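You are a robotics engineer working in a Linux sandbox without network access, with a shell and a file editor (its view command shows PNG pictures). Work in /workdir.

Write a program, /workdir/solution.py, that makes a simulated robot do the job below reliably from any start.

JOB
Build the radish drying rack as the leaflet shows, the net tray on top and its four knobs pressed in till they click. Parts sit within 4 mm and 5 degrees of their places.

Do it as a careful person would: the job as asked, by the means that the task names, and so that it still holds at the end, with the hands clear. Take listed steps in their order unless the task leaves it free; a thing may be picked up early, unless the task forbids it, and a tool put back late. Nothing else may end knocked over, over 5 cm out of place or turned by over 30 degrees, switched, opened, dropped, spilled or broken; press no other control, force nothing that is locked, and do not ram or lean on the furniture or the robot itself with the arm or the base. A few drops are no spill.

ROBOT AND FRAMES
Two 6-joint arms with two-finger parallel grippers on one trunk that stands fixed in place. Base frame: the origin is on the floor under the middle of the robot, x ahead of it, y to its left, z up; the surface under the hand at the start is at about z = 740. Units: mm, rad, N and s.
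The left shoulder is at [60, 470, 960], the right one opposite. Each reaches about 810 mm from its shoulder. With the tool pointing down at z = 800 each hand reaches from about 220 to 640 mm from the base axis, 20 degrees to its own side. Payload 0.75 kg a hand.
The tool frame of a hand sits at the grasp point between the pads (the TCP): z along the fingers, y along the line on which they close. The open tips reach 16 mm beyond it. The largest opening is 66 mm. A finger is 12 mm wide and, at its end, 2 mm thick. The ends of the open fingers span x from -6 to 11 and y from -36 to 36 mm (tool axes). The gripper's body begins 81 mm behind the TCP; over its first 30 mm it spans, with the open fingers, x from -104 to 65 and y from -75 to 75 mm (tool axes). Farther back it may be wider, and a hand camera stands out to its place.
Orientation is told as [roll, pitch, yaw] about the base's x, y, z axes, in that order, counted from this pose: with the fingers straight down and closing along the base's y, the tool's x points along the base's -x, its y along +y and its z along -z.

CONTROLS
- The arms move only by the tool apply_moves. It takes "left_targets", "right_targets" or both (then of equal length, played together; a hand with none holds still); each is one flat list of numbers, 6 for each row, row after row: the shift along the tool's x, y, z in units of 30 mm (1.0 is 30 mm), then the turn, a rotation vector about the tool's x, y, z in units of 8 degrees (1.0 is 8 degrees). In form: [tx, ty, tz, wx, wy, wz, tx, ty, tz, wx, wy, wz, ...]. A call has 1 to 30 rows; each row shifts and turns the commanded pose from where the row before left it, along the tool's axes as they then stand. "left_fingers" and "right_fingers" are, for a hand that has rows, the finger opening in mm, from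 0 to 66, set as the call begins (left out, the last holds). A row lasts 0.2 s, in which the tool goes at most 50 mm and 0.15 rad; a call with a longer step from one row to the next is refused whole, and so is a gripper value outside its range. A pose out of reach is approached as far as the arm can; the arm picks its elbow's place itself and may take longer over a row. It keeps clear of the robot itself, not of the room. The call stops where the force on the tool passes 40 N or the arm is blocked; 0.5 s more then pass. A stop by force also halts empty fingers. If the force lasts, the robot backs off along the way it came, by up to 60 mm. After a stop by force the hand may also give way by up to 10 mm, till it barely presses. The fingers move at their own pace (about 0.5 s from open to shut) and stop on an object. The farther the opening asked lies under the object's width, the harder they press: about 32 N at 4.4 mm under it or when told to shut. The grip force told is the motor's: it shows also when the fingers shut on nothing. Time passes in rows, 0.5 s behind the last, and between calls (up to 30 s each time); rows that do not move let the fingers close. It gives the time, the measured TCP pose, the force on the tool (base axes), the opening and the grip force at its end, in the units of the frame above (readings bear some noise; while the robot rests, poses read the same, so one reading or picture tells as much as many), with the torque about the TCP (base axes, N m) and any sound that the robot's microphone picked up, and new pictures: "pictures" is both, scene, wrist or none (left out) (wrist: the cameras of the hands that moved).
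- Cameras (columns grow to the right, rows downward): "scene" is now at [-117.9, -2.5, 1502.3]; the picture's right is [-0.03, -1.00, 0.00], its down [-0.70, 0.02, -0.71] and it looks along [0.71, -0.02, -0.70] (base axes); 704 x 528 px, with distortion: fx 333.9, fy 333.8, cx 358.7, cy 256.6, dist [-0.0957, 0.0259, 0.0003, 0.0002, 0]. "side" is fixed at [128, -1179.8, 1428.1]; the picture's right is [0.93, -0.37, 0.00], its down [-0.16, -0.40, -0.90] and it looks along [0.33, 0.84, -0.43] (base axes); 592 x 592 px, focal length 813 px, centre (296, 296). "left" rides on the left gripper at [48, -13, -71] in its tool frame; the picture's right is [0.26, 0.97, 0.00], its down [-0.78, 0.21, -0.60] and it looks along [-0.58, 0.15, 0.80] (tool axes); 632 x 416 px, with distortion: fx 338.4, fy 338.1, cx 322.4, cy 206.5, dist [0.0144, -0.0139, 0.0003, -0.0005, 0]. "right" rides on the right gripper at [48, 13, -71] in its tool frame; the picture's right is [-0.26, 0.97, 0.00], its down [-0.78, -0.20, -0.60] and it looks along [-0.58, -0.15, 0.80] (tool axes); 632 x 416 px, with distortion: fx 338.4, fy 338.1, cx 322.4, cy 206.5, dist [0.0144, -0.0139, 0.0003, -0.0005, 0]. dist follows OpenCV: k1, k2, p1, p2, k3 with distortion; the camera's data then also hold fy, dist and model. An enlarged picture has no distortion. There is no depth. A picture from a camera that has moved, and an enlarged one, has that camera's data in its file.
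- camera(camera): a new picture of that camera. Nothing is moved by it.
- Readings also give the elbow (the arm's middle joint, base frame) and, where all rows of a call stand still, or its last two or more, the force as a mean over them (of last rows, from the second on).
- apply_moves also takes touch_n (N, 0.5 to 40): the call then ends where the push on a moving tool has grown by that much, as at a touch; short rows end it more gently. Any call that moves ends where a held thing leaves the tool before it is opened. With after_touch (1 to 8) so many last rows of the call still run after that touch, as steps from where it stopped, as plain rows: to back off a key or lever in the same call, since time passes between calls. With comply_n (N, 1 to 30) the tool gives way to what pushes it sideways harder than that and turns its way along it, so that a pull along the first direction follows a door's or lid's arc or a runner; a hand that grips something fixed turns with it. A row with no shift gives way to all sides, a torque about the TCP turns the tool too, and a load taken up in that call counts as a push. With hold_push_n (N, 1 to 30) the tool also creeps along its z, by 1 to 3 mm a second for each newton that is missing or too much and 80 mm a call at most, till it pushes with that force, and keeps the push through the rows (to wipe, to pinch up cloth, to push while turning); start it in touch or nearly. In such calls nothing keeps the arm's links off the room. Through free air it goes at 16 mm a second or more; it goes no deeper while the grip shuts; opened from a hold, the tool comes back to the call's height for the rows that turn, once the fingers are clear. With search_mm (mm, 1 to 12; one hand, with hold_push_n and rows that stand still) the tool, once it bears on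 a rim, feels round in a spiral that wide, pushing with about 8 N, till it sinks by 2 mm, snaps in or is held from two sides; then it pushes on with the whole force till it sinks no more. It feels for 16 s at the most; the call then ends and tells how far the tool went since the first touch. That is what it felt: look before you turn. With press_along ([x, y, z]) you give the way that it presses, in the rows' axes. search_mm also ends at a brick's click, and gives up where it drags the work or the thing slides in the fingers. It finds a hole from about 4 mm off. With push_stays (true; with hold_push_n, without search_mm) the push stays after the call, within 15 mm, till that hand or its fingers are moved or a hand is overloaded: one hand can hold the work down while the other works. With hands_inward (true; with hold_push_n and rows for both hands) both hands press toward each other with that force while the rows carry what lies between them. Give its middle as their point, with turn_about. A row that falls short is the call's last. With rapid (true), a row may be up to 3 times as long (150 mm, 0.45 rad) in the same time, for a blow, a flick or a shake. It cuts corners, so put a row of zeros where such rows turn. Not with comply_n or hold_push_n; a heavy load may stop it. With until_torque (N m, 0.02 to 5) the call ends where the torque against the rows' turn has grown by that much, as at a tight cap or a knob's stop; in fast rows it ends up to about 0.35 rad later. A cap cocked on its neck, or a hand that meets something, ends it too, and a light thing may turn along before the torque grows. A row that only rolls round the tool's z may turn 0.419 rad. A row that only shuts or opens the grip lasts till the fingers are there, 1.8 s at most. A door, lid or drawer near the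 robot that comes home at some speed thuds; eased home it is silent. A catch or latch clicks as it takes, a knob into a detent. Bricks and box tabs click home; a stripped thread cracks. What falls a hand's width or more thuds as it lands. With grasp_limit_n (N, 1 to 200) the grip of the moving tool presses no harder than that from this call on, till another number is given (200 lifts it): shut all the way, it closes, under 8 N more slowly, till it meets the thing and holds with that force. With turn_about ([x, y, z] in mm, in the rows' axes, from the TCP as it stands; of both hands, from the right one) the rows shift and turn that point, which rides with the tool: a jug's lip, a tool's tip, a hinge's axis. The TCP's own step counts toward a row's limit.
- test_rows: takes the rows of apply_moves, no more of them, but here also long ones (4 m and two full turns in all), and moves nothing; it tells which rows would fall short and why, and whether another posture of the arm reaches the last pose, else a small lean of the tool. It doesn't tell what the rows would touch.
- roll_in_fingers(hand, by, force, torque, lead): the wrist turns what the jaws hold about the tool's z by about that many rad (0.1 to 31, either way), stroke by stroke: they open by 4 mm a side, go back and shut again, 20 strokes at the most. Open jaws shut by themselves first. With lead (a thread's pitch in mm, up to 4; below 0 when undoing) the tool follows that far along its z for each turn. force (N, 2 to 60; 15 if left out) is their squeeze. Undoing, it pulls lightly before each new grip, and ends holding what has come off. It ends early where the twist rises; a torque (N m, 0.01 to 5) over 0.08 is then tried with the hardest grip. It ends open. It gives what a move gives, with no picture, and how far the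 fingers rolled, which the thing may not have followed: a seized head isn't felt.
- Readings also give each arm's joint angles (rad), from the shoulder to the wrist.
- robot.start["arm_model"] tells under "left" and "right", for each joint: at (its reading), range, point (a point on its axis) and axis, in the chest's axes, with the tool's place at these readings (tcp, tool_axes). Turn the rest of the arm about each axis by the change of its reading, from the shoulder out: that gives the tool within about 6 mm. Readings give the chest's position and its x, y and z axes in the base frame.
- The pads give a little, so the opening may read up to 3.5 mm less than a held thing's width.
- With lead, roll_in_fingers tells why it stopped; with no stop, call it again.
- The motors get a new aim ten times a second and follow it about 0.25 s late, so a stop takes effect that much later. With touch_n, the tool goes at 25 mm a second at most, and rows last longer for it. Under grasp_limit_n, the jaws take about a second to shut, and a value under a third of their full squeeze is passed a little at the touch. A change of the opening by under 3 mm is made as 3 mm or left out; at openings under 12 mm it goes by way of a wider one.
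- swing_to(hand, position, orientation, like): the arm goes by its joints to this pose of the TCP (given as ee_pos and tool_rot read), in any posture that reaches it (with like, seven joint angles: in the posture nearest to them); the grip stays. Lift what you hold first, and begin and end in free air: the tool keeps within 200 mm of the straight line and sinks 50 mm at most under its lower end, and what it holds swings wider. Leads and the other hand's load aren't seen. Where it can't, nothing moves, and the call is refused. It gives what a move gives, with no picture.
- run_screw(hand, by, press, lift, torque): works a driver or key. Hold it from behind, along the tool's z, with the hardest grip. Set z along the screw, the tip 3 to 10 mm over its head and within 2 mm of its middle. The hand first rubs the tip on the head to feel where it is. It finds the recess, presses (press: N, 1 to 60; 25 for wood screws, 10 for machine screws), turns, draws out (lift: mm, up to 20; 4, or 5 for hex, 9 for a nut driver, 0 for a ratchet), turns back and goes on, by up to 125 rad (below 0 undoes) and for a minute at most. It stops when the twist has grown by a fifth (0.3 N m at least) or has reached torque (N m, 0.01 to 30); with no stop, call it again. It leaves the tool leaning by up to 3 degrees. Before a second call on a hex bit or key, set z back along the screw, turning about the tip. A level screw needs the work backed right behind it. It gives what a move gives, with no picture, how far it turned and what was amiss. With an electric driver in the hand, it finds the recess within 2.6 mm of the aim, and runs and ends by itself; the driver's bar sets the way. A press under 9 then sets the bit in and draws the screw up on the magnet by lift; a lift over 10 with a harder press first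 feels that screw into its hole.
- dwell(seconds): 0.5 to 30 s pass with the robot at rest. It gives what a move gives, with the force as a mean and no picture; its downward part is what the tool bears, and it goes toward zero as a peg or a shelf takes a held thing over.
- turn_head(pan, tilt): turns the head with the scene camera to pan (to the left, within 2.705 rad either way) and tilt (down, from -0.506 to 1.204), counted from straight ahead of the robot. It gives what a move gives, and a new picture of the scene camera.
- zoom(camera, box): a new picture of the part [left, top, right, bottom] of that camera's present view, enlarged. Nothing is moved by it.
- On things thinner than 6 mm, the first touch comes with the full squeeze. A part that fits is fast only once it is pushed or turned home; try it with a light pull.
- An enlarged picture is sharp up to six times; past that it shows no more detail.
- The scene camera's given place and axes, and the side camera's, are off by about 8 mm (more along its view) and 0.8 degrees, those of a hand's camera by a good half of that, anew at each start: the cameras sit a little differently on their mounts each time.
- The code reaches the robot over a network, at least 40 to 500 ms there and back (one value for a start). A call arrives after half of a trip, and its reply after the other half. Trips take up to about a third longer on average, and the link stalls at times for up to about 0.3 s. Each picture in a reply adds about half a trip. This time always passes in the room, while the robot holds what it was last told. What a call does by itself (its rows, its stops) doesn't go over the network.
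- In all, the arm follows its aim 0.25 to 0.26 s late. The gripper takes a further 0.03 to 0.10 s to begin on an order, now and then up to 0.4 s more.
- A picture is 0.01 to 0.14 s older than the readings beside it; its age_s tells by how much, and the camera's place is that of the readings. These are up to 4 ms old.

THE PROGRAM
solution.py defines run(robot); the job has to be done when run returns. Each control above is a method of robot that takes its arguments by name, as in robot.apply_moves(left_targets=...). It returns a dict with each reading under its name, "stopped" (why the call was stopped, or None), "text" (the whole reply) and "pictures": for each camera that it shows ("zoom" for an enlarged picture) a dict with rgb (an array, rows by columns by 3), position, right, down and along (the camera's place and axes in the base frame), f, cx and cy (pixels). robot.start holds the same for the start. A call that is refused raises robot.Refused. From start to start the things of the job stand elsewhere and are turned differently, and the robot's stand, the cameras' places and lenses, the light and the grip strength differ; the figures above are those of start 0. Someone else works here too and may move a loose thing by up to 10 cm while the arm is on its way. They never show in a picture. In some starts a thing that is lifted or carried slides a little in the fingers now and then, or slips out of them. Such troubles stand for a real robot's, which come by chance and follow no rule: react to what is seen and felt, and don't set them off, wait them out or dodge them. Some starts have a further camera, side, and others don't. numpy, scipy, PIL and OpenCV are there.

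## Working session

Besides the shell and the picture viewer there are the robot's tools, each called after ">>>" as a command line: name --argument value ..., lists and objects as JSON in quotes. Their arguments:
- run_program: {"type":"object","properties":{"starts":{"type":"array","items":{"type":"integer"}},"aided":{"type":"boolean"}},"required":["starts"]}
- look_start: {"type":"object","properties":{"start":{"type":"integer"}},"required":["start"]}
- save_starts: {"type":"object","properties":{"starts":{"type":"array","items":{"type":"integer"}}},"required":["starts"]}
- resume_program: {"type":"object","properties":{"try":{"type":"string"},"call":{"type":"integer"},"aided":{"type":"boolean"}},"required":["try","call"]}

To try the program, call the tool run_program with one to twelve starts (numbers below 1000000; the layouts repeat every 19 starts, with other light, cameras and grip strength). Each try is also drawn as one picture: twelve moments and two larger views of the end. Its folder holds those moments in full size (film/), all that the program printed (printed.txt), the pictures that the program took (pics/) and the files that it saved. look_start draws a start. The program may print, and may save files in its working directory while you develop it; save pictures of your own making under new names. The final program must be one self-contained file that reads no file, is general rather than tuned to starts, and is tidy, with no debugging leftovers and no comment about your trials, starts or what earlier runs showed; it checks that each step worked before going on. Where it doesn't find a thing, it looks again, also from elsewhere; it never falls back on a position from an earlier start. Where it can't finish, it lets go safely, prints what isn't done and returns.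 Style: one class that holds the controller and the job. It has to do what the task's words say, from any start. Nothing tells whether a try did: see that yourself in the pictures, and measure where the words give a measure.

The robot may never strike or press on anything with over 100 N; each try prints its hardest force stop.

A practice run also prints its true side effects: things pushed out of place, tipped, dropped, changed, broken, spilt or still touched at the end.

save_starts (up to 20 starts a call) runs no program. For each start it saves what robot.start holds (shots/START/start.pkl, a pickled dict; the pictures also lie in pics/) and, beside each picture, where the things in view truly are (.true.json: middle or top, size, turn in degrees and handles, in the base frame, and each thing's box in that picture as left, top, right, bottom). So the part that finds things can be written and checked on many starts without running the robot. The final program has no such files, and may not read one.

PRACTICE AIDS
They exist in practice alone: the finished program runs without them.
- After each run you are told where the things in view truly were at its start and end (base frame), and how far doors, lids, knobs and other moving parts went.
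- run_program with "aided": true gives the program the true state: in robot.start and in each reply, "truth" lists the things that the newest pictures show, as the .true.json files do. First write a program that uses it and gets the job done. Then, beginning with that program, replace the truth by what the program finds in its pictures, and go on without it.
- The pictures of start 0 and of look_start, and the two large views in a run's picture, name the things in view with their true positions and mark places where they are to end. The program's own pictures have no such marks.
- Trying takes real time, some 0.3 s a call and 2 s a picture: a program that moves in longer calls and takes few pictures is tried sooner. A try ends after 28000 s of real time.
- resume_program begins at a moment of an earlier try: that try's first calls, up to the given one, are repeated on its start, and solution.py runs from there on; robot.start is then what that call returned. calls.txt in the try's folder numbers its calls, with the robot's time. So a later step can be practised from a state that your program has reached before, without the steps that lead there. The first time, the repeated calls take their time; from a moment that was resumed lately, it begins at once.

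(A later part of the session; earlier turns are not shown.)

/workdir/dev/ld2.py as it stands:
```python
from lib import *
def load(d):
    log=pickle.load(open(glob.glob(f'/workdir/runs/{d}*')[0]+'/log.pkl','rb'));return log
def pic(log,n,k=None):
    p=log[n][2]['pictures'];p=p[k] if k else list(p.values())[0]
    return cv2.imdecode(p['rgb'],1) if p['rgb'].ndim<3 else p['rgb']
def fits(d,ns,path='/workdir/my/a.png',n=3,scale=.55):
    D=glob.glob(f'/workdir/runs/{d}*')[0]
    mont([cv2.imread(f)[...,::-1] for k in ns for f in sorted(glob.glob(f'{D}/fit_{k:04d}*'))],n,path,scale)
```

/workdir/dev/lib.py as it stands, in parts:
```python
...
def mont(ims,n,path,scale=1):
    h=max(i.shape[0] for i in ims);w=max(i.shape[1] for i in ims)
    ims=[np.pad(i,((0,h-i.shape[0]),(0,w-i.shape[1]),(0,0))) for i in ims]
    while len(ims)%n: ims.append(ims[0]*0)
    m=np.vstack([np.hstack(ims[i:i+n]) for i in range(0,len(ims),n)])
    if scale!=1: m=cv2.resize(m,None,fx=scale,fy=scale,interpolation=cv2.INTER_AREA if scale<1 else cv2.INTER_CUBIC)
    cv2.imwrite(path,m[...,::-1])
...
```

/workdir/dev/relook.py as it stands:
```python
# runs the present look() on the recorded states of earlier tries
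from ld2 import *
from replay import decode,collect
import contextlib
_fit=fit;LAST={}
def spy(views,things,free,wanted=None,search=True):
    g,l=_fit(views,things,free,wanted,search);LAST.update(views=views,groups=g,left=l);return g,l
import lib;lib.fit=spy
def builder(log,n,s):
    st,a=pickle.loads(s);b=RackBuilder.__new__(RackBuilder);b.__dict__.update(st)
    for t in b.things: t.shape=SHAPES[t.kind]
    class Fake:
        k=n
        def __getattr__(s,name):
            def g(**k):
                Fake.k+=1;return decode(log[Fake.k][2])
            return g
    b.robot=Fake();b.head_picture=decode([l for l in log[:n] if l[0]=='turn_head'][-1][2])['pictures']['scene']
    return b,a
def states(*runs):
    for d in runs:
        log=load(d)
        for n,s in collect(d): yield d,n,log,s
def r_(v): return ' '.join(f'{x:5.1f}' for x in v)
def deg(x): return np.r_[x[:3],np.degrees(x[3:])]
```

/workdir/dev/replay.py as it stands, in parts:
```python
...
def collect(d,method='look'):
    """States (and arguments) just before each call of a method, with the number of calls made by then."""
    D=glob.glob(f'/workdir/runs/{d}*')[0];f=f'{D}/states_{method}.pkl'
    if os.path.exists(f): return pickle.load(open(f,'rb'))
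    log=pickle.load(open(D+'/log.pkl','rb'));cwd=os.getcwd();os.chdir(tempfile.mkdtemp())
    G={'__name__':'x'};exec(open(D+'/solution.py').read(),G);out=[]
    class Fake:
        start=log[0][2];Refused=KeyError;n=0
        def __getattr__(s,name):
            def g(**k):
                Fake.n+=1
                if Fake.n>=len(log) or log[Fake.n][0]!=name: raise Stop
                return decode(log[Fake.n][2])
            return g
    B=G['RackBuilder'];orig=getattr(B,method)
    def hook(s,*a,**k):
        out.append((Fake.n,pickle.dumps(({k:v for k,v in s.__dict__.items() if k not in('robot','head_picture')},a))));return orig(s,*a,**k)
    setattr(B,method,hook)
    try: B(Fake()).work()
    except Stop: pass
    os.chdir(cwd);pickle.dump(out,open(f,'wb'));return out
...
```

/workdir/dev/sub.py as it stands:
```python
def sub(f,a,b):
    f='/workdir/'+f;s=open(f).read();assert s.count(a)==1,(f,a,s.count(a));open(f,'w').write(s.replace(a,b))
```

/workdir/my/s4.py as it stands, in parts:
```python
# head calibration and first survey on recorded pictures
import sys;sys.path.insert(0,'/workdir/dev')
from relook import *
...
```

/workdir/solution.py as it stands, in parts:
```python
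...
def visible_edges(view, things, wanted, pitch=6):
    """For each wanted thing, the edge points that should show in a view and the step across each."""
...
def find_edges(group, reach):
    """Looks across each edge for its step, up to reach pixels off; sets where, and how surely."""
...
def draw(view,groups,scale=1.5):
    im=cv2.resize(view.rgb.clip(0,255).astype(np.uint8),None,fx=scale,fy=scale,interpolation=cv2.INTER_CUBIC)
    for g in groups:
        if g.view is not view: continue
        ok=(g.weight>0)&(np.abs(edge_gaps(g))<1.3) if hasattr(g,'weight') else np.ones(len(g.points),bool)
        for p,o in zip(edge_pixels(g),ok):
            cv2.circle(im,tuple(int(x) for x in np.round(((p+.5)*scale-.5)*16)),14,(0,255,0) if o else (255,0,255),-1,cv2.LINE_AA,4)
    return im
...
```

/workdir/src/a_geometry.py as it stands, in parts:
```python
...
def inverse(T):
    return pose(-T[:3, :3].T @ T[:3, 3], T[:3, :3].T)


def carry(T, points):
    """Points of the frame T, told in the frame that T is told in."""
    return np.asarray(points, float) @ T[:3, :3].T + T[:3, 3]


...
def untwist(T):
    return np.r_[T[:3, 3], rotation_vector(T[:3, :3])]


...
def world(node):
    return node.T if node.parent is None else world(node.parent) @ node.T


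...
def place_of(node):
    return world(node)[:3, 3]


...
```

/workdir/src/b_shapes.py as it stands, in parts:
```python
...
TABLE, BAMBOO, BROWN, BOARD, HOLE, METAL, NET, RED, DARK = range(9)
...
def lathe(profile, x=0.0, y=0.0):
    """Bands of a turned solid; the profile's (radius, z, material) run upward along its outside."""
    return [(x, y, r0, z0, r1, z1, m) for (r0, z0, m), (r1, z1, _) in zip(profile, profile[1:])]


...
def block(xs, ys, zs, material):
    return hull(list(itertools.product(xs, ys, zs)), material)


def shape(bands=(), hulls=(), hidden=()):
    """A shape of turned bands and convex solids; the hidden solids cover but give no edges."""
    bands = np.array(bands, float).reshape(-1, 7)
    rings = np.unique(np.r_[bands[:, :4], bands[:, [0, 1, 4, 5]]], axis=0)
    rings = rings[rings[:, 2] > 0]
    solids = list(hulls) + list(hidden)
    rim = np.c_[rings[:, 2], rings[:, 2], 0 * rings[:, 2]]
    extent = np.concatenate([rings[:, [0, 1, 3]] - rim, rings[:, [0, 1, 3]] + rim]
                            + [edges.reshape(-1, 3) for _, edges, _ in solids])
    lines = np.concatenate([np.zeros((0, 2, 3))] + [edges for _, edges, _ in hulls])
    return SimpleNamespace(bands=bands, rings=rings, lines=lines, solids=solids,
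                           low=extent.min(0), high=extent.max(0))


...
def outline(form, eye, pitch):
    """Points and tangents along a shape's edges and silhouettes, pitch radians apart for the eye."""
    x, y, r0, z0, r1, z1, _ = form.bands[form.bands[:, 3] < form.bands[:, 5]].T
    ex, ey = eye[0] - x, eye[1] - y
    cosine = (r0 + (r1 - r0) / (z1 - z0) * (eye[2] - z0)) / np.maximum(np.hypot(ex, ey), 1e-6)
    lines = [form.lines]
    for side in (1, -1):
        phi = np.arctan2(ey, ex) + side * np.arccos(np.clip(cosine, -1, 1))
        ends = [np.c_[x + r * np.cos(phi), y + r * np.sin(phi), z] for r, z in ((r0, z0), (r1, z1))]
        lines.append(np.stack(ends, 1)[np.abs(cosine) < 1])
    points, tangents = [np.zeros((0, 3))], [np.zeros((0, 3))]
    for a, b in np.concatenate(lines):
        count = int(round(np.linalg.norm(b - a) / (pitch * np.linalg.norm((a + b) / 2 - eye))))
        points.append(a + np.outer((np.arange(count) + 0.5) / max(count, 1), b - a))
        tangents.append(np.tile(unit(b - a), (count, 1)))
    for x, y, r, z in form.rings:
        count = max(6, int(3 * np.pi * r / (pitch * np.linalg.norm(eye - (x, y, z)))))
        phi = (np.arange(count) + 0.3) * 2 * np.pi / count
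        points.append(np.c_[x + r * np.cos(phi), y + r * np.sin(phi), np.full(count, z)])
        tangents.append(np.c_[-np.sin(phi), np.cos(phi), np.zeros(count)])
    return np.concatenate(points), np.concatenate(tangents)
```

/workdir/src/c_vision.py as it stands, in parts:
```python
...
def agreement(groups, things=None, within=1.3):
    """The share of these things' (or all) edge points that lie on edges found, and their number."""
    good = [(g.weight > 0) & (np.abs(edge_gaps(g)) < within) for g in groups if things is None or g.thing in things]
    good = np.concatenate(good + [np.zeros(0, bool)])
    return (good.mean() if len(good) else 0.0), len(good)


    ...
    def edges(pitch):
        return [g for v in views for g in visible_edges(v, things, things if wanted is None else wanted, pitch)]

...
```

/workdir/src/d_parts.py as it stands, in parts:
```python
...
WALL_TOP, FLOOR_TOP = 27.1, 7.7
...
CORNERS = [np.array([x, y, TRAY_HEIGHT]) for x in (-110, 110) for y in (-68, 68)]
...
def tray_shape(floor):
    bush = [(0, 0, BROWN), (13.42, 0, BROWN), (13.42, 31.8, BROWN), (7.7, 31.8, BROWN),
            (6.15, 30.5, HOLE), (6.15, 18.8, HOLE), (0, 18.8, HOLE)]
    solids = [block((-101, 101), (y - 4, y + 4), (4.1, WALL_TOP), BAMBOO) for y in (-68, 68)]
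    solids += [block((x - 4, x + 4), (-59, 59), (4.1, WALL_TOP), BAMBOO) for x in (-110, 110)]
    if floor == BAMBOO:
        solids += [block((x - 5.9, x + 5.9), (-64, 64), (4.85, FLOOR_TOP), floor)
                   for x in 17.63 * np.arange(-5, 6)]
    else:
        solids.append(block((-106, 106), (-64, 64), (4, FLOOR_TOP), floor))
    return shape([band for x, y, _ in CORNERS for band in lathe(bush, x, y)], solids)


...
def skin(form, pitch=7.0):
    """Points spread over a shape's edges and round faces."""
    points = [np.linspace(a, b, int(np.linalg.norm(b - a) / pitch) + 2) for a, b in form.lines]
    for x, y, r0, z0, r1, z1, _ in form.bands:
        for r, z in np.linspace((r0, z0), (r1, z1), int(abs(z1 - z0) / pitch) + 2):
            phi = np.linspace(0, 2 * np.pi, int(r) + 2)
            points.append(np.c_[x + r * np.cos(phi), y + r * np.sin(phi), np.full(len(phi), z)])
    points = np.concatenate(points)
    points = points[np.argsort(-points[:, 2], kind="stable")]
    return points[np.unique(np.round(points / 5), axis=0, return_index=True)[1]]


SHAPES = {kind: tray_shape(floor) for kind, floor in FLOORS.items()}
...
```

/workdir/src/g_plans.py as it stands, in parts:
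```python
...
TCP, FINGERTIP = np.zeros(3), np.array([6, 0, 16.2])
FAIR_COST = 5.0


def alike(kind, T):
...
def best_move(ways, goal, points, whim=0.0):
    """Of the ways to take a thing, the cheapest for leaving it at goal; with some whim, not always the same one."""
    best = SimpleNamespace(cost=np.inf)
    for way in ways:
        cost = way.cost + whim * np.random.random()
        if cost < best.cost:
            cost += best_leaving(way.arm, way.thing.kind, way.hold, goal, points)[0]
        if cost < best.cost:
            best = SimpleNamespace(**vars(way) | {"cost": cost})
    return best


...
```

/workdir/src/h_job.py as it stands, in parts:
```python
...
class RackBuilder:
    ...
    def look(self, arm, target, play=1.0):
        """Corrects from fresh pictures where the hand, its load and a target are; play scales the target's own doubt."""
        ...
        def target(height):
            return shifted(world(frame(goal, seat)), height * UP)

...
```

```bash
cd /workdir && cat > my/l5.py <<'EOF'
# present look() on recorded states: python l5.py OUT filter RUN...
import sys;sys.path.insert(0,'/workdir/dev')
from relook import *
out=open('/workdir/my/tmp/'+sys.argv[1],'w');flt=sys.argv[2]
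for d,n,log,s in states(*sys.argv[3:]):
    b,a=builder(log,n,s);arm,target=a[:2];t=arm.held
    tk=target.kind if target else '-';hk=t.kind if t else '-';seated=bool(target and target.parent);play=a[2] if len(a)>2 else 1
    if not eval(flt): continue
    H=arm.hand.T;W=world(target) if target else None;h=t.T if t else None;err=''
    try: b.look(*a)
    except RuntimeError as e: err='ERR'
    except KeyError: continue
    g=LAST['groups'];line=f'{d[:3]}{d[-2:]} {n+1:4d} {tk[:5]:5s} {hk[:5]:5s}'
    if target:
        dd=carry(inverse(arm.hand.T),place_of(target))-carry(inverse(H),W[:3,3])
        line+=f' rel {r_(arm.hand.T[:3,:3]@dd)} a={agreement(g,[target])[0]:.2f}/{agreement(g,[target])[1]:3d} all={agreement(g)[0]:.2f}'
    if t: line+=f' hold {r_(deg(untwist(t.T@inverse(h))))}'
    print(line,err,file=out,flush=True)
EOF
rm -rf src0; cp -r src src0
python - <<'EOF'
import sys;sys.path.insert(0,'/workdir/dev')
from sub import sub
sub('src/d_parts.py','''    if floor == BAMBOO:
        solids += [block((x - 5.9, x + 5.9), (-64, 64), (4.85, FLOOR_TOP), floor)
                   for x in 17.63 * np.arange(-5, 6)]
    else:
        solids.append(block((-106, 106), (-64, 64), (4, FLOOR_TOP), floor))
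    return shape([band for x, y, _ in CORNERS for band in lathe(bush, x, y)], solids)
''','''    bands = [band for x, y, _ in CORNERS for band in lathe(bush, x, y)]
    if floor != BAMBOO:
        return shape(bands, walls + [block((-106, 106), (-64, 64), (4, FLOOR_TOP), floor)])
    slats = [block((x - 5.9, x + 5.9), (-64, 64), (4.85, FLOOR_TOP), floor) for x in 17.63 * np.arange(-5, 6)]
    return shape(bands, walls, slats)  # the shadows between the slats make their edges unreliable
''')
sub('src/d_parts.py','''    solids = [block((-101, 101), (y - 4, y + 4), (4.1, WALL_TOP), BAMBOO) for y in (-68, 68)]
    solids += [''','''    walls = [block((-101, 101), (y - 4, y + 4), (4.1, WALL_TOP), BAMBOO) for y in (-68, 68)]
    walls += [''')
sub('src/g_plans.py','np.random.random()','DICE.random()')
sub('src/g_plans.py','FAIR_COST = 5.0\n','FAIR_COST = 5.0\nDICE = np.random.default_rng(0)\n')
EOF
F="'slatt' in tk+hk"; (SRC=/workdir/src0 python my/l5.py a.txt "$F" 043_start79 043_start77 & python my/l5.py b.txt "$F" 043_start79 043_start77; wait) 2>&1 | tail -5; paste -d'|' my/tmp/a.txt <(cut -c23- my/tmp/b.txt) | cut -c1-190; python my/s4.py 043_start76 2>/dev/null
```

```text
04379  236 slatt -     rel  -0.1   0.5  -0.1 a=0.78/567 all=0.78 | rel  -0.1   0.8  -0.1 a=0.91/142 all=0.91 
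04379  244 -     slatt hold   0.3   0.2   0.4   0.2   0.0   0.3 | hold   0.0   0.1   0.2  -0.5  -0.0   0.5 
04379  246 drip  slatt rel  -0.7   0.8  -0.6 a=0.93/335 all=0.93 hold  -0.0   0.1   0.3  -0.2  -0.3   0.1 | rel  -1.2   0.8  -0.5 a=0.93/335 all=0.88 hold  -0.0   0.0   0.2  -0.3  -0.1   0.1
04379  258 drip  slatt rel   0.4   0.1  -0.3 a=0.92/324 all=0.90 hold   0.0  -0.0   0.0  -0.1  -0.1   0.1 | rel   0.3   0.5  -0.7 a=0.91/328 all=0.86 hold  -0.0   0.0   0.2  -0.3  -0.0   0.1
04379  276 drip  slatt rel   0.0   0.0   0.0 a=0.92/330 all=0.91 hold  -0.3  -0.1   0.0  -0.4   1.3   0.0 | rel   1.2  -0.6   0.0 a=0.90/332 all=0.87 hold  -0.2  -0.1  -0.1  -0.1   0.5   0.2
04379  280 slatt -     rel   0.1   0.2  -0.9 a=0.97/449 all=0.96 | rel   0.6  -0.0  -1.3 a=0.98/127 all=0.93 
04379  298 slatt post  rel  -1.7   0.4  -0.5 a=0.86/133 all=0.86 hold  -0.0   0.1   0.0   0.1   0.2  -0.1 | rel  -1.7   0.4  -0.5 a=0.86/133 all=0.86 hold  -0.0   0.1   0.0   0.1   0.2  -0.1
04379  309 slatt post  rel   0.2   0.1  -0.1 a=0.87/135 all=0.87 hold  -0.1   0.0   0.1   0.1   0.0  -0.0 | rel   0.2   0.1  -0.1 a=0.87/135 all=0.87 hold  -0.1   0.0   0.1   0.1   0.0  -0.0
04379  317 slatt post  rel  -0.6   0.2  -0.3 a=0.94/109 all=0.94 hold  -0.0   0.0  -0.0   0.0   0.1  -0.0 | rel  -0.6   0.2  -0.3 a=0.94/109 all=0.94 hold  -0.0   0.0  -0.0   0.0   0.1  -0.0
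04379  322 slatt post  rel   0.3   0.0   0.1 a=0.90/135 all=0.90 hold   0.0   0.0   0.1  -0.0  -0.0   0.0 | rel   0.3   0.0   0.1 a=0.90/135 all=0.90 hold   0.0   0.0   0.1  -0.0  -0.0   0.0
04379  330 slatt post  rel   0.4   0.3  -0.2 a=0.88/136 all=0.88 hold   0.1  -0.1  -0.2  -0.2   0.3   0.2 | rel   0.4   0.3  -0.2 a=0.88/136 all=0.88 hold   0.1  -0.1  -0.2  -0.2   0.3   0.2
04379  347 slatt post  rel   0.1   0.4  -0.2 a=0.87/336 all=0.85 hold  -0.1  -0.1   0.1  -0.1   0.1   0.0 | rel   0.1   0.4  -0.1 a=0.83/205 all=0.82 hold  -0.1  -0.1   0.1  -0.1   0.1   0.0
04379  355 slatt post  rel   0.6   0.1   0.1 a=0.85/332 all=0.86 hold  -0.0  -0.1   0.1  -0.1   0.1   0.0 | rel   0.6   0.1   0.2 a=0.81/211 all=0.83 hold  -0.0  -0.1   0.1  -0.1   0.1   0.0
04379  364 slatt post  rel   0.6  -0.0   0.0 a=0.89/298 all=0.89 hold   0.1   0.2  -0.1   0.1   0.3  -0.0 | rel   0.6  -0.1   0.0 a=0.85/204 all=0.86 hold   0.1   0.2  -0.1   0.1   0.3  -0.0
04379  385 slatt post  rel   0.3   0.4   0.9 a=0.82/161 all=0.80 hold  -0.1  -0.0  -0.1  -0.1   0.2   0.1 | rel  -0.1  -0.4   1.1 a=0.81/118 all=0.79 hold  -0.1  -0.0  -0.1  -0.1   0.2   0.1
04379  392 slatt post  rel  -0.4  -0.9   0.2 a=0.87/199 all=0.85 hold  -0.1  -0.0  -0.0  -0.1   0.3   0.0 | rel  -0.6  -1.1   0.4 a=0.80/135 all=0.79 hold  -0.1  -0.0  -0.0  -0.1   0.3   0.0
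04379  399 slatt post  rel   0.3   1.5   0.0 a=0.81/ 91 all=0.80 hold  -0.1  -0.0   0.1  -0.0  -0.1   0.0 | rel   0.4   1.7  -0.1 a=0.77/ 78 all=0.77 hold  -0.1  -0.0   0.1  -0.0  -0.1   0.0
04379  406 slatt post  rel  -0.2  -0.8   0.2 a=0.84/209 all=0.82 hold  -0.1  -0.0   0.1  -0.0   0.2   0.0 | rel  -0.3  -0.9   0.3 a=0.78/138 all=0.76 hold  -0.1  -0.0   0.1  -0.0   0.2   0.0
04379  418 slatt post  rel   0.1   0.0  -0.1 a=0.87/275 all=0.85 hold   0.3   0.1   0.3   0.3   0.3  -0.3 | rel   0.3   0.0  -0.2 a=0.78/162 all=0.76 hold   0.3   0.1   0.3   0.3   0.3  -0.3
04379  432 slatt post  rel   0.0   0.5   0.7 a=0.85/360 all=0.83 hold   0.0   0.1  -0.1  -0.1   0.1   0.1 | rel  -0.0   0.5   0.8 a=0.89/182 all=0.85 hold   0.0   0.1  -0.1  -0.1   0.1   0.1
04379  438 slatt post  rel  -0.2   0.2   0.4 a=0.82/321 all=0.82 hold  -0.0  -0.0   0.0   0.0  -0.0  -0.0 | rel  -0.2   0.1   0.5 a=0.86/182 all=0.83 hold  -0.0  -0.0   0.0   0.0  -0.0  -0.0
04379  447 slatt post  rel   0.2   0.4  -0.1 a=0.81/221 all=0.84 hold   0.1   0.1  -0.1  -0.2   0.1   0.1 | rel   0.2   0.3   0.1 a=0.87/149 all=0.86 hold   0.1   0.1  -0.1  -0.2   0.1   0.1
04379  470 slatt net t rel  -0.3  -0.4   1.3 a=0.88/412 all=0.83 hold  -0.0  -0.1   0.1  -0.3  -0.0   0.0 | rel  -0.3  -0.3   1.2 a=0.83/218 all=0.81 hold  -0.0  -0.1   0.1  -0.3  -0.0   0.0
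04379  481 slatt net t rel  -0.1  -0.0  -0.4 a=0.88/387 all=0.81 hold   0.0  -0.0  -0.0  -0.1   0.0   0.1 | rel  -0.1  -0.0  -0.5 a=0.82/219 all=0.79 hold   0.0  -0.0  -0.0  -0.1   0.0   0.1
04379  493 slatt net t rel   0.2   0.4  -0.2 a=0.84/358 all=0.81 hold   0.0   0.2  -0.1   0.1  -0.2  -0.1 | rel   0.2   0.4  -0.3 a=0.83/224 all=0.80 hold   0.0   0.2  -0.1   0.1  -0.2  -0.1
04377  370 slatt -     rel  -1.0   0.1  -0.3 a=0.99/436 all=0.99 | rel  -1.0   0.2  -0.3 a=0.99/171 all=0.99 
04377  380 -     slatt hold  -0.4  -0.9   0.0  -0.7   0.5   0.1 | hold  -0.1  -0.7   0.3  -0.6  -0.1  -0.2 
04377  382 drip  slatt rel  -1.1  -0.1   0.2 a=0.95/331 all=0.90 hold   0.2  -0.1  -0.2  -0.1  -0.2   0.0 | rel  -1.0   0.1   0.1 a=0.95/330 all=0.89 hold   0.0   0.0  -0.0  -0.0  -0.2  -0.1
04377  395 drip  slatt rel  -0.1  -0.1  -0.1 a=0.97/307 all=0.90 hold  -0.0  -0.0  -0.0  -0.2   0.1  -0.0 | rel   0.1   0.2  -0.1 a=0.97/307 all=0.89 hold  -0.0   0.0  -0.1  -0.1  -0.0  -0.1
04377  409 drip  slatt rel   0.4   0.3  -0.0 a=0.95/305 all=0.91 hold  -0.0   0.0   0.5  -0.2  -0.8  -0.0 | rel   0.9  -0.4   0.3 a=0.93/308 all=0.89 hold   0.1  -0.1  -0.3  -0.2  -0.2  -0.2
04377  413 slatt -     rel   0.3  -0.4  -0.7 a=0.97/341 all=0.96 | rel   0.3   0.0  -0.7 a=0.99/164 all=0.96 
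04377  431 slatt post  rel  -0.7   1.9   0.4 a=0.92/154 all=0.91 hold  -0.2   0.0   0.2   0.1   0.0  -0.0 | rel  -0.7   1.9   0.5 a=1.00/ 78 all=0.97 hold  -0.2   0.0   0.2   0.1   0.0  -0.0
04377  438 slatt post  rel   0.0   0.3   0.2 a=0.87/174 all=0.86 hold   0.0  -0.0  -0.0   0.0   0.1  -0.0 | rel   0.0   0.3   0.1 a=0.85/ 87 all=0.84 hold   0.0  -0.0  -0.0   0.0   0.1  -0.0
04377  449 slatt post  rel  -0.1   0.1  -0.3 a=0.82/176 all=0.77 hold   0.0   0.0   0.0  -0.1  -0.3   0.0 | rel  -0.2   0.1  -0.2 a=0.77/ 91 all=0.69 hold   0.0   0.0   0.0  -0.1  -0.3   0.0
04377  466 slatt post  rel   0.6  -0.2   0.2 a=0.96/249 all=0.91 hold   0.1  -0.0  -0.0  -0.0  -0.2   0.0 | rel   0.6  -0.2   0.1 a=0.91/126 all=0.87 hold   0.1  -0.0  -0.0  -0.0  -0.2   0.0
04377  471 slatt post  rel  -0.2  -0.3   0.2 a=0.88/201 all=0.86 hold   0.0  -0.0  -0.1   0.1   0.0  -0.0 | rel  -0.1  -0.3   0.2 a=0.82/122 all=0.83 hold   0.0  -0.0  -0.1   0.1   0.0  -0.0
04377  481 slatt post  rel   0.5  -0.5   0.0 a=0.83/163 all=0.85 hold  -0.3   0.0   0.2  -0.1  -0.1   0.1 | rel   0.5  -0.5  -0.0 a=0.83/132 all=0.85 hold  -0.3   0.0   0.2  -0.1  -0.1   0.1
04377  503 slatt post  rel  -1.0   1.6  -0.2 a=0.82/186 all=0.80 hold  -0.1  -0.0   0.3  -0.1   0.0   0.0 | rel  -1.0   1.6  -0.2 a=0.90/ 91 all=0.86 hold  -0.1  -0.0   0.3  -0.1   0.0   0.0
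04377  507 slatt post  rel  -0.4  -0.2   0.2 a=0.78/187 all=0.77 hold  -0.0  -0.0   0.1  -0.0   0.1   0.0 | rel  -0.4  -0.2   0.2 a=0.82/ 92 all=0.79 hold  -0.0  -0.0   0.1  -0.0   0.1   0.0
04377  515 slatt post  rel  -0.0   0.0  -0.0 a=0.81/199 all=0.80 hold  -0.1  -0.0   0.0   0.0  -0.2  -0.0 | rel  -0.0  -0.0   0.0 a=0.86/ 92 all=0.83 hold  -0.1  -0.0   0.0   0.0  -0.2  -0.0
04377  532 slatt post  rel  -0.1   0.9  -0.5 a=0.91/182 all=0.89 hold   0.0   0.0  -0.0  -0.1   0.0   0.0 | rel  -0.1   0.9  -0.3 a=0.90/139 all=0.89 hold   0.0   0.0  -0.0  -0.1   0.0   0.0
04377  537 slatt post  rel   0.1  -0.2   0.5 a=0.84/152 all=0.85 hold   0.0   0.0  -0.0  -0.0  -0.0   0.0 | rel   0.1  -0.2   0.5 a=0.82/127 all=0.84 hold   0.0   0.0  -0.0  -0.0  -0.0   0.0
04377  549 slatt post  rel   0.1   0.0   0.1 a=0.84/131 all=0.85 hold  -0.7  -0.1   0.1  -0.1  -1.5   0.0 | rel   0.2   0.0   0.1 a=0.84/125 all=0.85 hold  -0.7  -0.1   0.1  -0.1  -1.5   0.0
net tray [ 458. -356.  740.] -40.0
   (np.float64(0.6875), 272) [ 464.53 -356.7   739.68]
slatted tray [482. 496. 740.] 0.0
   (np.float64(0.7971014492753623), 207) [485.34 499.89 738.07]
drip tray [562.  80. 740.] -14.999999999999998
   (np.float64(0.8856088560885609), 271) [569.27  79.76 736.53]
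(np.float64(0.9228687415426252), 739) [  1.04  -3.39 -11.06   0.13  -0.09   0.09]
(np.float64(0.9240162822252375), 737) [  1.13  -5.13 -12.75   0.02  -0.09   0.1 ]
```

```bash
cd /workdir && python - <<'EOF'
import sys;sys.path.insert(0,'/workdir/dev')
from sub import sub
sub('src/d_parts.py',"return shape(bands, walls, slats)  # the shadows between the slats make their edges unreliable","return shape(bands, walls, fine=slats)")
sub('src/b_shapes.py','''def shape(bands=(), hulls=(), hidden=()):
    """A shape of turned bands and convex solids; the hidden solids cover but give no edges."""
''','''def shape(bands=(), hulls=(), hidden=(), fine=()):
    """A shape of turned bands and convex solids; hidden solids give no edges, fine ones only from near by."""
''')
sub('src/b_shapes.py','solids = list(hulls) + list(hidden)','solids = [*hulls, *hidden, *fine]')
sub('src/b_shapes.py','''    lines = np.concatenate([np.zeros((0, 2, 3))] + [edges for _, edges, _ in hulls])
    return SimpleNamespace(bands=bands, rings=rings, lines=lines, solids=solids,
''','''    lines, details = (np.concatenate([np.zeros((0, 2, 3))] + [solid[1] for solid in some]) for some in (hulls, fine))
    return SimpleNamespace(bands=bands, rings=rings, lines=lines, details=details, solids=solids,
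''')
sub('src/b_shapes.py','    lines = [form.lines]\n','    lines = [form.lines, form.details] if np.linalg.norm(eye) < 350 else [form.lines]\n')
sub('src/d_parts.py','for a, b in form.lines]','for a, b in [*form.lines, *form.details]]')
sub('dev/relook.py',"    for t in b.things: t.shape=SHAPES[t.kind]\n","    for t in b.things: t.shape=SHAPES[t.kind]\n    for arm in b.arms:\n        for x in arm.fingers+[arm.body]: x.shape.details=np.zeros((0,2,3))\n")
EOF
grep -B3 -A0 "!!!" runs/043_start7[789]/dbg.txt | grep -E "look|!!!" | cut -c1-220; python - <<'EOF'
import sys;sys.path.insert(0,'/workdir/dev')
from ld2 import *
ims=[]
for d,ns in (('043_start77',(484,552,771)),('043_start78',(590,813)),('043_start79',(367,))):
    for k in ns: ims+=[cv2.imread(f)[...,::-1] for f in sorted(glob.glob(f'/workdir/runs/{d}/fit_{k:04d}*'))]
mont(ims,2,'/workdir/my/a.png',.75)
EOF
```

```text
runs/043_start77/dbg.txt-[481 716s]   look l slatted tray rel 0.5 -0.5 0.0 moved 0.5 -0.4 0.1 a=0.83/163 all=0.85/362  hold -0.3 0.0 0.2 -0.1 -0.1 0.1 a=0.23/82
runs/043_start77/dbg.txt-[484 720s]   look l post rel 0.2 -0.4 -0.5 moved -0.3 0.1 0.0 a=0.37/35 all=0.82/530 
runs/043_start77/dbg.txt:[484 720s] !!! the post is not where it was < look<look<leave<leave<move<move<fill_corner
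runs/043_start77/dbg.txt-[549 807s]   look r slatted tray rel 0.1 0.0 0.1 moved 0.1 0.1 0.1 a=0.84/131 all=0.85/326  hold -0.7 -0.1 0.1 -0.1 -1.5 0.0 a=0.47/68
runs/043_start77/dbg.txt-[552 812s]   look r post rel 0.2 0.0 0.1 moved 0.3 0.1 0.2 a=0.39/36 all=0.86/597 
runs/043_start77/dbg.txt:[552 812s] !!! the post is not where it was < look<look<leave<leave<move<move<fill_corner
runs/043_start77/dbg.txt-[768 1134s]   look r net tray rel -0.1 0.2 -0.1 moved 0.0 0.2 0.0 a=0.52/104 all=0.48/220  hold 0.1 0.1 -0.3 0.0 -0.0 0.0 a=0.54/92
runs/043_start77/dbg.txt:[771 1137s] !!! the net tray is not where it was < look<look<lower<lower<leave<leave<move
runs/043_start78/dbg.txt-[587 819s]   look r slatted tray rel -0.2 0.2 0.1 moved -0.1 0.1 0.0 a=0.93/121 all=0.93/291  hold -0.0 0.1 0.0 -0.1 -0.0 0.0 a=0.00/41
runs/043_start78/dbg.txt-[590 824s]   look r post rel 0.3 1.3 -0.1 moved 0.2 0.4 0.2 a=0.36/39 all=0.86/566 
runs/043_start78/dbg.txt:[590 824s] !!! the post is not where it was < look<look<leave<leave<move<move<fill_corner
runs/043_start78/dbg.txt-[810 1139s]   look l   hold 0.2 -0.2 -1.0 0.0 0.1 -0.4 a=0.81/156
runs/043_start78/dbg.txt-[813 1151s]   look l net tray rel -1.1 1.0 0.8 moved -1.2 0.9 0.0 a=0.27/73 all=0.27/73  hold 0.2 0.0 -0.1 -0.0 0.0 -0.1 a=0.18/123
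runs/043_start78/dbg.txt:[813 1151s] !!! the net tray is not where it was < look<look<leave<leave<move<move<fill_corner
runs/043_start78/dbg.txt-[825 1189s]   look l net tray rel -2.1 0.5 1.1 moved -2.0 0.5 0.1 a=0.32/75 all=0.32/75  hold 0.1 -0.0 -0.2 0.0 0.0 -0.1 a=0.17/126
runs/043_start78/dbg.txt:[825 1189s] !!! the net tray is not where it was < look<look<leave<leave<move<move<fill_corner
runs/043_start78/dbg.txt-[836 1225s]   look l net tray rel -2.6 0.3 0.8 moved -2.3 0.3 0.0 a=0.23/73 all=0.23/73  hold 0.1 0.0 -0.2 -0.0 0.1 0.1 a=0.19/132
runs/043_start78/dbg.txt:[836 1225s] !!! the net tray is not where it was < look<look<leave<leave<move<move<fill_corner
runs/043_start78/dbg.txt-[847 1262s]   look l net tray rel -2.6 0.3 0.9 moved -2.0 0.5 0.0 a=0.19/72 all=0.19/72  hold 0.0 -0.1 0.0 0.0 0.0 -0.2 a=0.19/135
runs/043_start78/dbg.txt:[847 1262s] !!! the net tray is not where it was < look<look<leave<leave<move<move<fill_corner
runs/043_start79/dbg.txt-[364 627s]   look l slatted tray rel 0.6 -0.0 0.0 moved 0.6 -0.1 0.1 a=0.89/298 all=0.89/463  hold 0.1 0.2 -0.1 0.1 0.3 -0.0 a=0.18/45
runs/043_start79/dbg.txt-[367 632s]   look l post rel -0.2 -0.1 -0.2 moved -0.3 0.0 0.0 a=0.27/30 all=0.82/615 
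runs/043_start79/dbg.txt:[367 632s] !!! the post is not where it was < look<look<leave<leave<move<move<fill_corner
```

View /workdir/my/a.png

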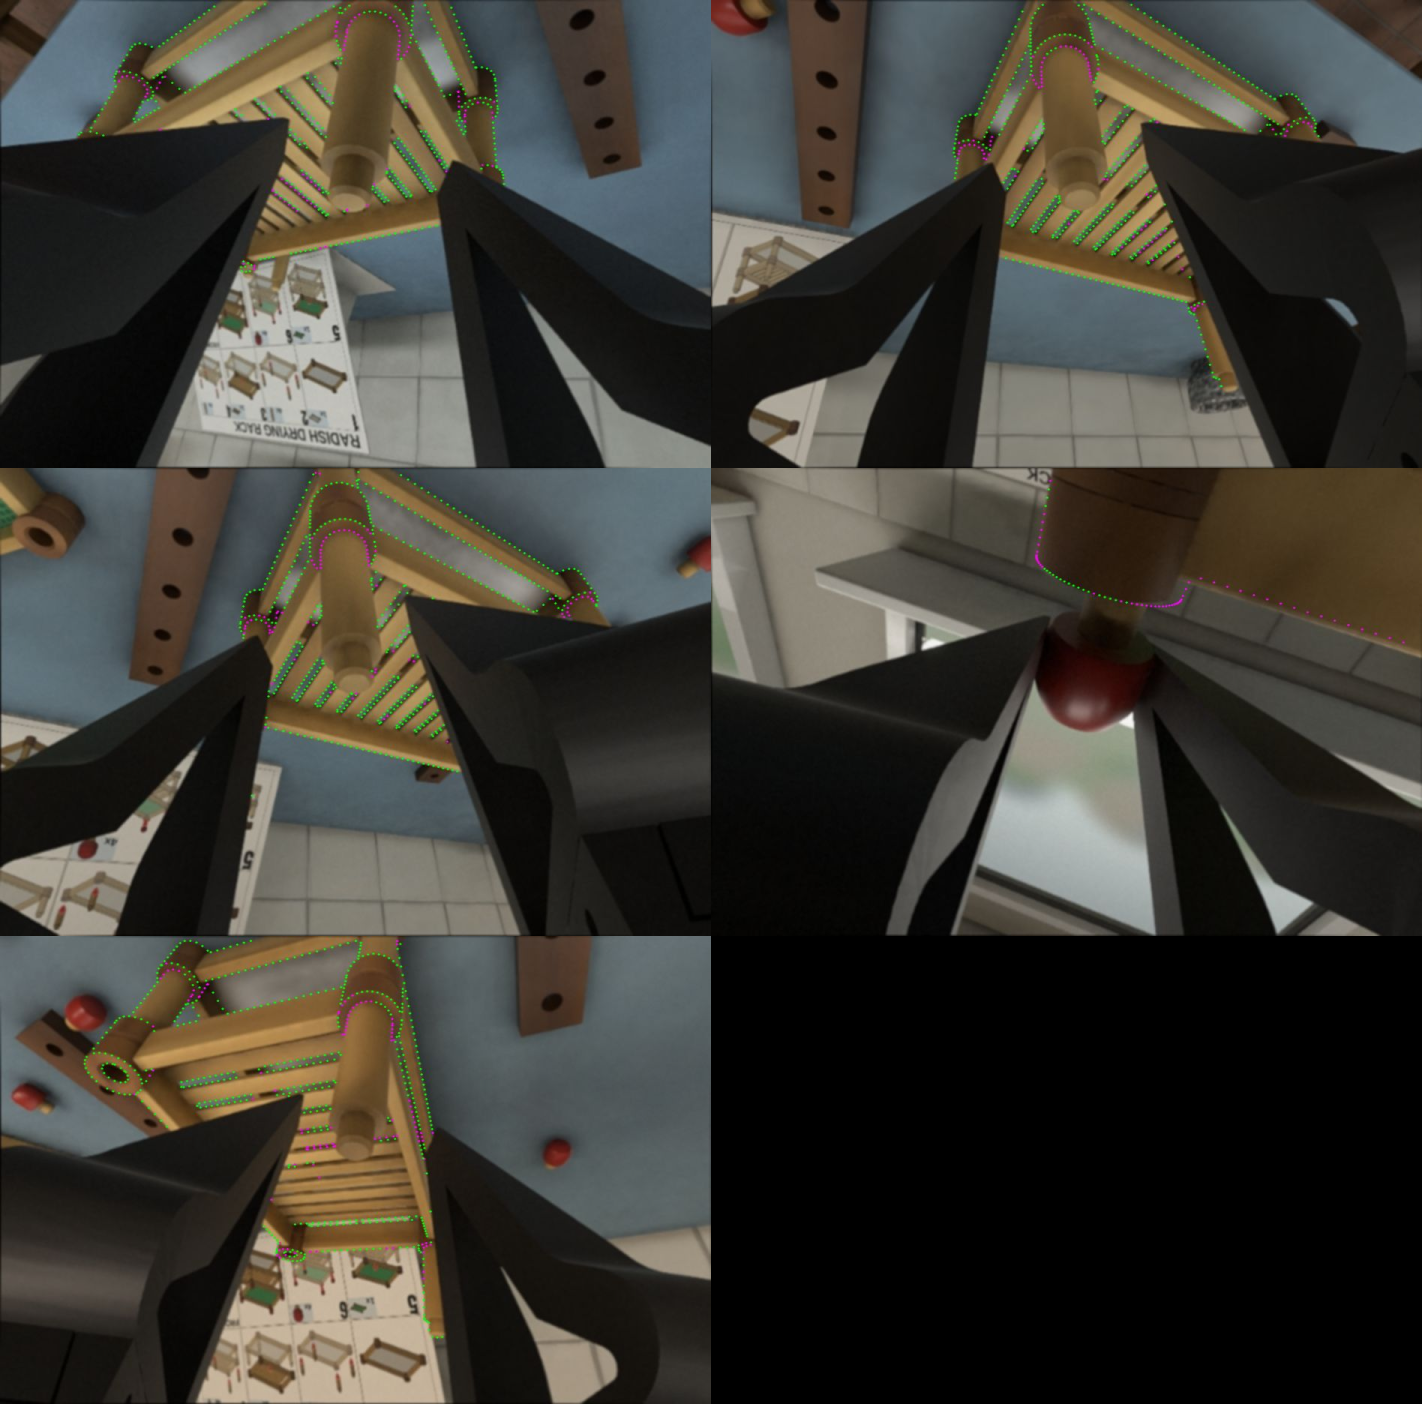

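```bash
cd /workdir && cat > my/i2.py <<'EOF'
# placements of a kind: python i2.py KIND RUNprefix...
import sys,re,glob
kind=sys.argv[1]
for pat in sys.argv[2:]:
  for d in sorted(glob.glob(f'/workdir/runs/{pat}*')):
    print(d[-12:]);cur=None;row=[]
    for l in open(d+'/dbg.txt'):
        if 'MOVE' in l or 'PUT BACK' in l or 'PRESS' in l or 'BASE' in l:
            cur=kind in l and 'PRESS' not in l;on=False;row=[];w=l.split();tag=f'{w[-5][0]}{w[-1]}' if 'MOVE' in l else 'back'
        if not cur: continue
        if 'look' in l and 'hold' in l and ' rel ' in l:
            m=re.search(r'rel (\S+) (\S+) (\S+) .* a=(\S+) all.* a=(\S+)',l);row.append('[%s,%s,%s a%s h%s]'%m.groups());on=True
        elif on and 'square' in l: row.append('sq'+l.split('n=')[1].split()[0])
        elif on and 'settle' in l:
            m=re.search(r'n=(\d+) off (\S+) (\S+) (\S+) F (\S+) (\S+) (\S+)',l);n,x,y,z,fx,fy,fz=map(float,m.groups())
            if fz>3.5 or x*x+y*y>2 or abs(z)>2.4: row.append(f'{(x*x+y*y)**.5:.1f}/{z:+.1f}/{fz:.0f}')
        elif ' lower ' in l: w=l.split();print(w[0][1:],tag,*row,w[3][0],w[6],w[7],w[8]);row=[];on=False
        elif '!!!' in l or 'HEARD' in l or 'NOT SEATED' in l: print(*row,l.split(' <')[0].strip());row=[]
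EOF
python my/i2.py knob 043 | cut -c1-250; python my/i2.py tray 043 | cut -c1-250; grep -h "pressed" runs/043*/dbg.txt | tr '\n' ' '
```

```text
/043_start76
/043_start77
81 l78 T -2.0 -0.1 -0.3
117 r90 T -0.5 -0.3 1.0
149 l90 T -0.1 -0.1 0.2
627 l90 [-0.1,2.2,1.0 a0.76/338 h0.79/122] 1.6/+0.1/1 sq1 [0.3,-0.2,-0.4 a0.74/350 h0.74/125] [-0.1,-0.1,-0.1 a0.74/316 h0.59/101] T -0.4 -0.3 0.4
673 l90 [1.6,-0.4,2.0 a0.68/345 h0.61/117] sq1 [0.3,-0.1,-0.1 a0.62/321 h0.60/126] [0.0,-1.1,0.4 a0.61/257 h0.40/104] T -0.4 -1.4 0.8
722 r90 [-0.2,0.1,0.0 a0.79/278 h0.80/108] sq1 [-0.3,-0.1,0.1 a0.78/291 h0.78/113] [-0.0,0.0,-0.1 a0.71/277 h0.63/91] T -0.3 1.5 0.7
[1.2,-0.0,0.4 a0.71/126 h0.67/95] sq1 [-0.3,-0.0,0.3 a0.58/127 h0.66/91] 0.2/+1.1/4 [-0.1,0.2,-0.1 a0.52/104 h0.54/92] [771 1137s] !!! the net tray is not where it was
795 r65 [-1.0,1.5,0.3 a0.74/136 h0.66/94] sq2 [0.3,-0.1,0.0 a0.59/128 h0.64/94] 0.2/+1.2/4 [-0.4,0.1,-0.1 a0.52/106 h0.58/92] T 0.1 0.2 -0.4
/043_start78
78 r90 T 0.3 0.0 0.2
106 l102 T -1.2 -0.2 -0.2
673 l90 [1.2,0.3,1.7 a0.77/299 h0.78/113] 1.9/-0.5/-2 sq1 [0.3,-0.1,0.5 a0.74/286 h0.72/117] 0.9/+1.6/4 [-0.2,-0.1,-0.6 a0.71/278 h0.59/91] T -0.5 -0.7 1.2
722 l78 [0.3,-1.3,3.4 a0.91/207 h0.68/100] sq1 [-0.1,-0.2,0.4 a0.80/169 h0.63/103] [-0.6,-0.7,-0.4 a0.70/135 h0.58/97] T 0.3 1.0 -0.1
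781 r90 [-3.1,-1.2,1.3 a0.82/169 h0.91/53] sq3 [0.0,-0.4,0.1 a0.83/199 h0.93/57] 1.7/+1.3/-2 [-0.6,0.4,-0.1 a0.74/215 h0.86/57] T 0.4 1.3 0.3
[-1.1,1.0,0.8 a0.27/73 h0.18/123] [813 1151s] !!! the net tray is not where it was
[-2.1,0.5,1.1 a0.32/75 h0.17/126] [825 1189s] !!! the net tray is not where it was
[-2.6,0.3,0.8 a0.23/73 h0.19/132] [836 1225s] !!! the net tray is not where it was
[-2.6,0.3,0.9 a0.19/72 h0.19/135] [847 1262s] !!! the net tray is not where it was
870 back T -0.8 -0.5 0.3
907 l78 [2.4,-0.7,2.7 a0.73/204 h0.63/101] 1.0/+3.2/-2 sq1 [-0.0,-0.1,1.1 a0.67/187 h0.67/101] 3.4/+5.3/3 F 8.3 0.1 0.3
941 l78 [0.6,0.9,2.1 a0.71/172 h0.67/102] 0.5/-4.5/0 sq4 [0.2,0.2,-0.7 a0.68/186 h0.68/108] 0.5/-4.2/-0 1.0/+4.0/-1 2.9/+1.8/3 [0.1,1.2,0.3 a0.79/150 h0.56/95] T 0.0 0.1 -0.3
/043_start79
78 r102 T -0.8 0.6 0.4
537 l78 [-2.1,0.5,0.7 a0.91/219 h0.67/84] 0.1/-4.4/-1 sq3 [-0.0,-0.4,0.1 a0.83/212 h0.55/88] 1.6/+4.7/-0 F 10.8 0.2 -0.2
563 l78 [-0.8,-0.3,0.2 a0.94/208 h0.78/81] 0.6/+3.5/1 sq1 [0.1,-0.0,-0.2 a0.86/210 h0.60/90] [0.1,-0.2,0.2 a0.80/189 h0.54/76] T -0.3 -0.5 0.2
616 l57 [-0.1,0.8,-0.2 a0.94/116 h0.65/78] sq4 [0.0,-0.3,0.0 a0.86/103 h0.68/78] 0.7/+0.3/4 0.4/+1.0/4 0.8/+2.0/7 [-0.4,-0.5,-0.4 a0.81/105 h0.55/75] T 1.1 0.7 0.0
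668 r78 [1.1,-1.1,1.4 a0.77/214 h0.74/74] sq3 [-0.1,-0.1,0.3 a0.71/214 h0.71/73] 0.3/+2.9/-3 [-0.4,-0.6,-0.2 a0.73/216 h0.52/65] T -1.1 -0.3 -0.1
723 r90 [-0.8,-0.4,0.4 a0.92/148 h0.70/73] 0.2/-3.7/1 sq1 [0.0,0.2,0.5 a0.79/161 h0.76/76] 0.1/-3.2/0 [0.5,0.6,-0.3 a0.63/162 h0.65/63] T -0.9 0.3 0.4
/043_start76
/043_start77
410 l12 [-1.1,-0.1,0.2 a0.95/331 h0.86/183] sq4 2.0/-4.2/-2 [-0.1,-0.1,-0.1 a0.97/307 h0.90/183] 1.5/+1.8/6 [0.4,0.3,-0.0 a0.95/305 h0.94/193] T 0.1 -0.3 -0.0
591 r0 [-1.4,2.0,-1.1 a0.95/745 h0.94/34] sq2 [0.3,0.1,0.1 a0.95/623 h0.90/29] 0.3/+1.1/8 [0.1,-0.1,-0.1 a0.95/583 h0.90/29] T 0.5 -0.1 -0.0
/043_start78
338 l24 [2.9,-0.8,1.8 a0.94/302 h0.96/231] sq2 [-0.1,0.5,0.1 a0.91/325 h0.95/223] 2.1/-1.6/-2 1.1/+1.6/4 2.2/+3.2/10 F 2.2 -1.1 2.0
365 l24 [2.0,-1.5,1.1 a0.93/306 h0.94/228] sq2 [-0.2,-0.0,0.4 a0.93/312 h0.96/223] 1.2/+1.6/5 [0.2,0.0,0.2 a0.94/310 h0.96/227] T 0.1 -0.1 0.0
631 r0 [-1.0,-0.6,-0.5 a0.96/757 h1.00/45] sq1 [0.2,0.5,0.9 a0.94/626 h1.00/44] 0.3/+1.4/4 [-0.0,0.0,0.4 a0.94/572 h1.00/45] T 0.5 0.0 0.1
/043_start79
277 l12 [-0.7,0.8,-0.6 a0.93/335 h0.97/304] sq4 [0.4,0.1,-0.3 a0.92/324 h0.92/348] 1.6/+1.8/-2 0.9/+1.4/5 [0.0,0.0,0.0 a0.92/330 h0.94/320] T -0.0 0.2 -0.1
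494 r36 [-0.3,-0.4,1.3 a0.88/412 h0.81/190] sq1 [-0.1,-0.0,-0.4 a0.88/387 h0.80/176] 2.1/+0.6/-2 [0.2,0.4,-0.2 a0.84/358 h0.79/170] T 1.1 -0.1 -0.2
[644 953s]   pressed F 9.7 [693 1020s]   pressed F 21.2 [739 1089s]   pressed F 14.2 [812 1192s]   pressed F 18.6 [691 970s]   pressed F 18.0 [742 1040s]   pressed F 16.9 [797 1116s]   pressed F 13.0 [963 1427s]   pressed F 21.0 [585 960s]   pressed F 16.0 [635 1034s]   pressed F 18.4 [686 1115s]   pressed F 12.8 [742 1207s]   pressed F 19.4 
```

```bash
cd /workdir && cat > my/l6.py <<'EOF'
# draws the present look() at recorded calls: RUN call...
import sys;sys.path.insert(0,'/workdir/dev')
from relook import *
ims=[]
for spec in sys.argv[1:]:
  run,*ns=spec.split(':')
  for d,n,log,s in states(run):
    if str(n+1) not in ns: continue
    b,a=builder(log,n,s);arm,target=a[:2]
    try: b.look(*a)
    except RuntimeError as e: print(e)
    v=LAST['views'][0];g=[x for x in LAST['groups'] if x.view is v]
    if arm.held and arm.held not in [x.thing for x in g]:
        g2=visible_edges(v,b.things+arm.fingers,[arm.held]+arm.fingers)
        for x in g2: find_edges(x,2)
        g+=g2
    print(n+1,[(x.thing.kind,round(agreement([x])[0],2),len(x.points)) for x in g])
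    v.rgb=255*(v.rgb/255)**.7;ims.append(draw(v,g,2))
mont(ims,1 if len(ims)<3 else 2,'/workdir/my/a.png',1 if len(ims)<3 else .65)
EOF
python - <<'EOF'
import sys;sys.path.insert(0,'/workdir/dev')
from sub import sub
sub('dev/replay.py',"""    B=G['RackBuilder'];orig""","""    B=G['RackBuilder'];orig""")
EOF
grep -n "random" runs/043_start78/solution.py | head; python - <<'EOF'
import sys;sys.path.insert(0,'/workdir/dev')
from replay import *
print([n for n,_ in collect('043_start78')][-5:])
EOF
```

```text
1183:        cost = way.cost + whim * np.random.random()
[571, 578, 586, 589, 597]
```

```bash
cd /workdir && cat > my/t1.py <<'EOF'
import sys;sys.path.insert(0,'/workdir/dev')
from replay import *
np.random.seed(int(sys.argv[2]))
f=glob.glob(f'/workdir/runs/{sys.argv[1]}*')[0]+'/states_look.pkl'
if os.path.exists(f): os.remove(f)
print([n for n,_ in collect(sys.argv[1])][-5:])
EOF
sed -n '/^\[590/,/^\[610/p' runs/043_start78/dbg.txt | cut -c1-200 | head; sed -n '/^\[484/,/^\[500/p' runs/043_start77/dbg.txt | cut -c1-200 | head -5;  python - <<'EOF'
import sys;sys.path.insert(0,'/workdir/dev')
from ld2 import *
log=load('043_start78');im=pic(log,813);im=(255*(im/255)**.6).astype(np.uint8)
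cv2.imwrite('my/a.png',cv2.resize(im,None,fx=2,fy=2,interpolation=cv2.INTER_CUBIC)[...,::-1]);print(pic(log,813)[180,340],pic(log,813)[60,340],pic(log,813)[60,520],pic(log,813)[60,250],pic(log,813)[150,520],pic(log,813)[200,420])
EOF
```

```text
[590 824s]   look r post rel 0.3 1.3 -0.1 moved 0.2 0.4 0.2 a=0.36/39 all=0.86/566 
[590 824s] !!! the post is not where it was < look<look<leave<leave<move<move<fill_corner
[595 831s] survey {} net tray 517,-412,0; drip tray 442,-36,0; board 571,156,0; board 488,-211,0; knob 410,-661,12; knob 310,147,12; knob 409,250,12; knob 386,171,12 built 10
[595 831s] MOVE net tray 517.0 -411.6 740.0 -> 441.6 -35.7 920.0 right cost 1.2 tilt-in-hand 0
[597 844s]   look r net tray rel -0.3 -0.0 -0.1 moved -0.3 -0.0 0.0 a=0.99/114 all=0.99/114 
[597 844s]     square n=0 off -0.5 -0.4 -0.2
[602 849s]     settle z=29.1 n=3 off 0.1 -0.8 0.3 F -3.4 0.4 0.3
[603 850s]   grip 7.4
[606 853s]     lift n=3 -0.1 0.3 23.3 F 3.2 0.2 -3.5
[607 854s]   look r   hold -0.0 -0.2 0.2 0.6 -0.1 -0.0 a=0.98/45
[484 720s]   look l post rel 0.2 -0.4 -0.5 moved -0.3 0.1 0.0 a=0.37/35 all=0.82/530 
[484 720s] !!! the post is not where it was < look<look<leave<leave<move<move<fill_corner
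[489 728s] survey {} net tray 537,-508,0; drip tray 449,-53,0; board 522,126,0; board 521,-269,0; knob 391,-694,12; knob 412,285,12; knob 450,506,12; knob 470,-309,12 built 8
[489 728s] MOVE post 593.0 -269.0 756.0 -> 510.2 -167.0 862.0 right cost 1.0 tilt-in-hand 26
[491 743s]   look r post rel -0.4 1.7 -0.4 moved -0.2 1.8 0.0 a=0.99/79 all=0.75/222 
[53 11  8] [43 29 17] [75 57 33] [76 73 63] [76 74 67] [27 22 20]
```

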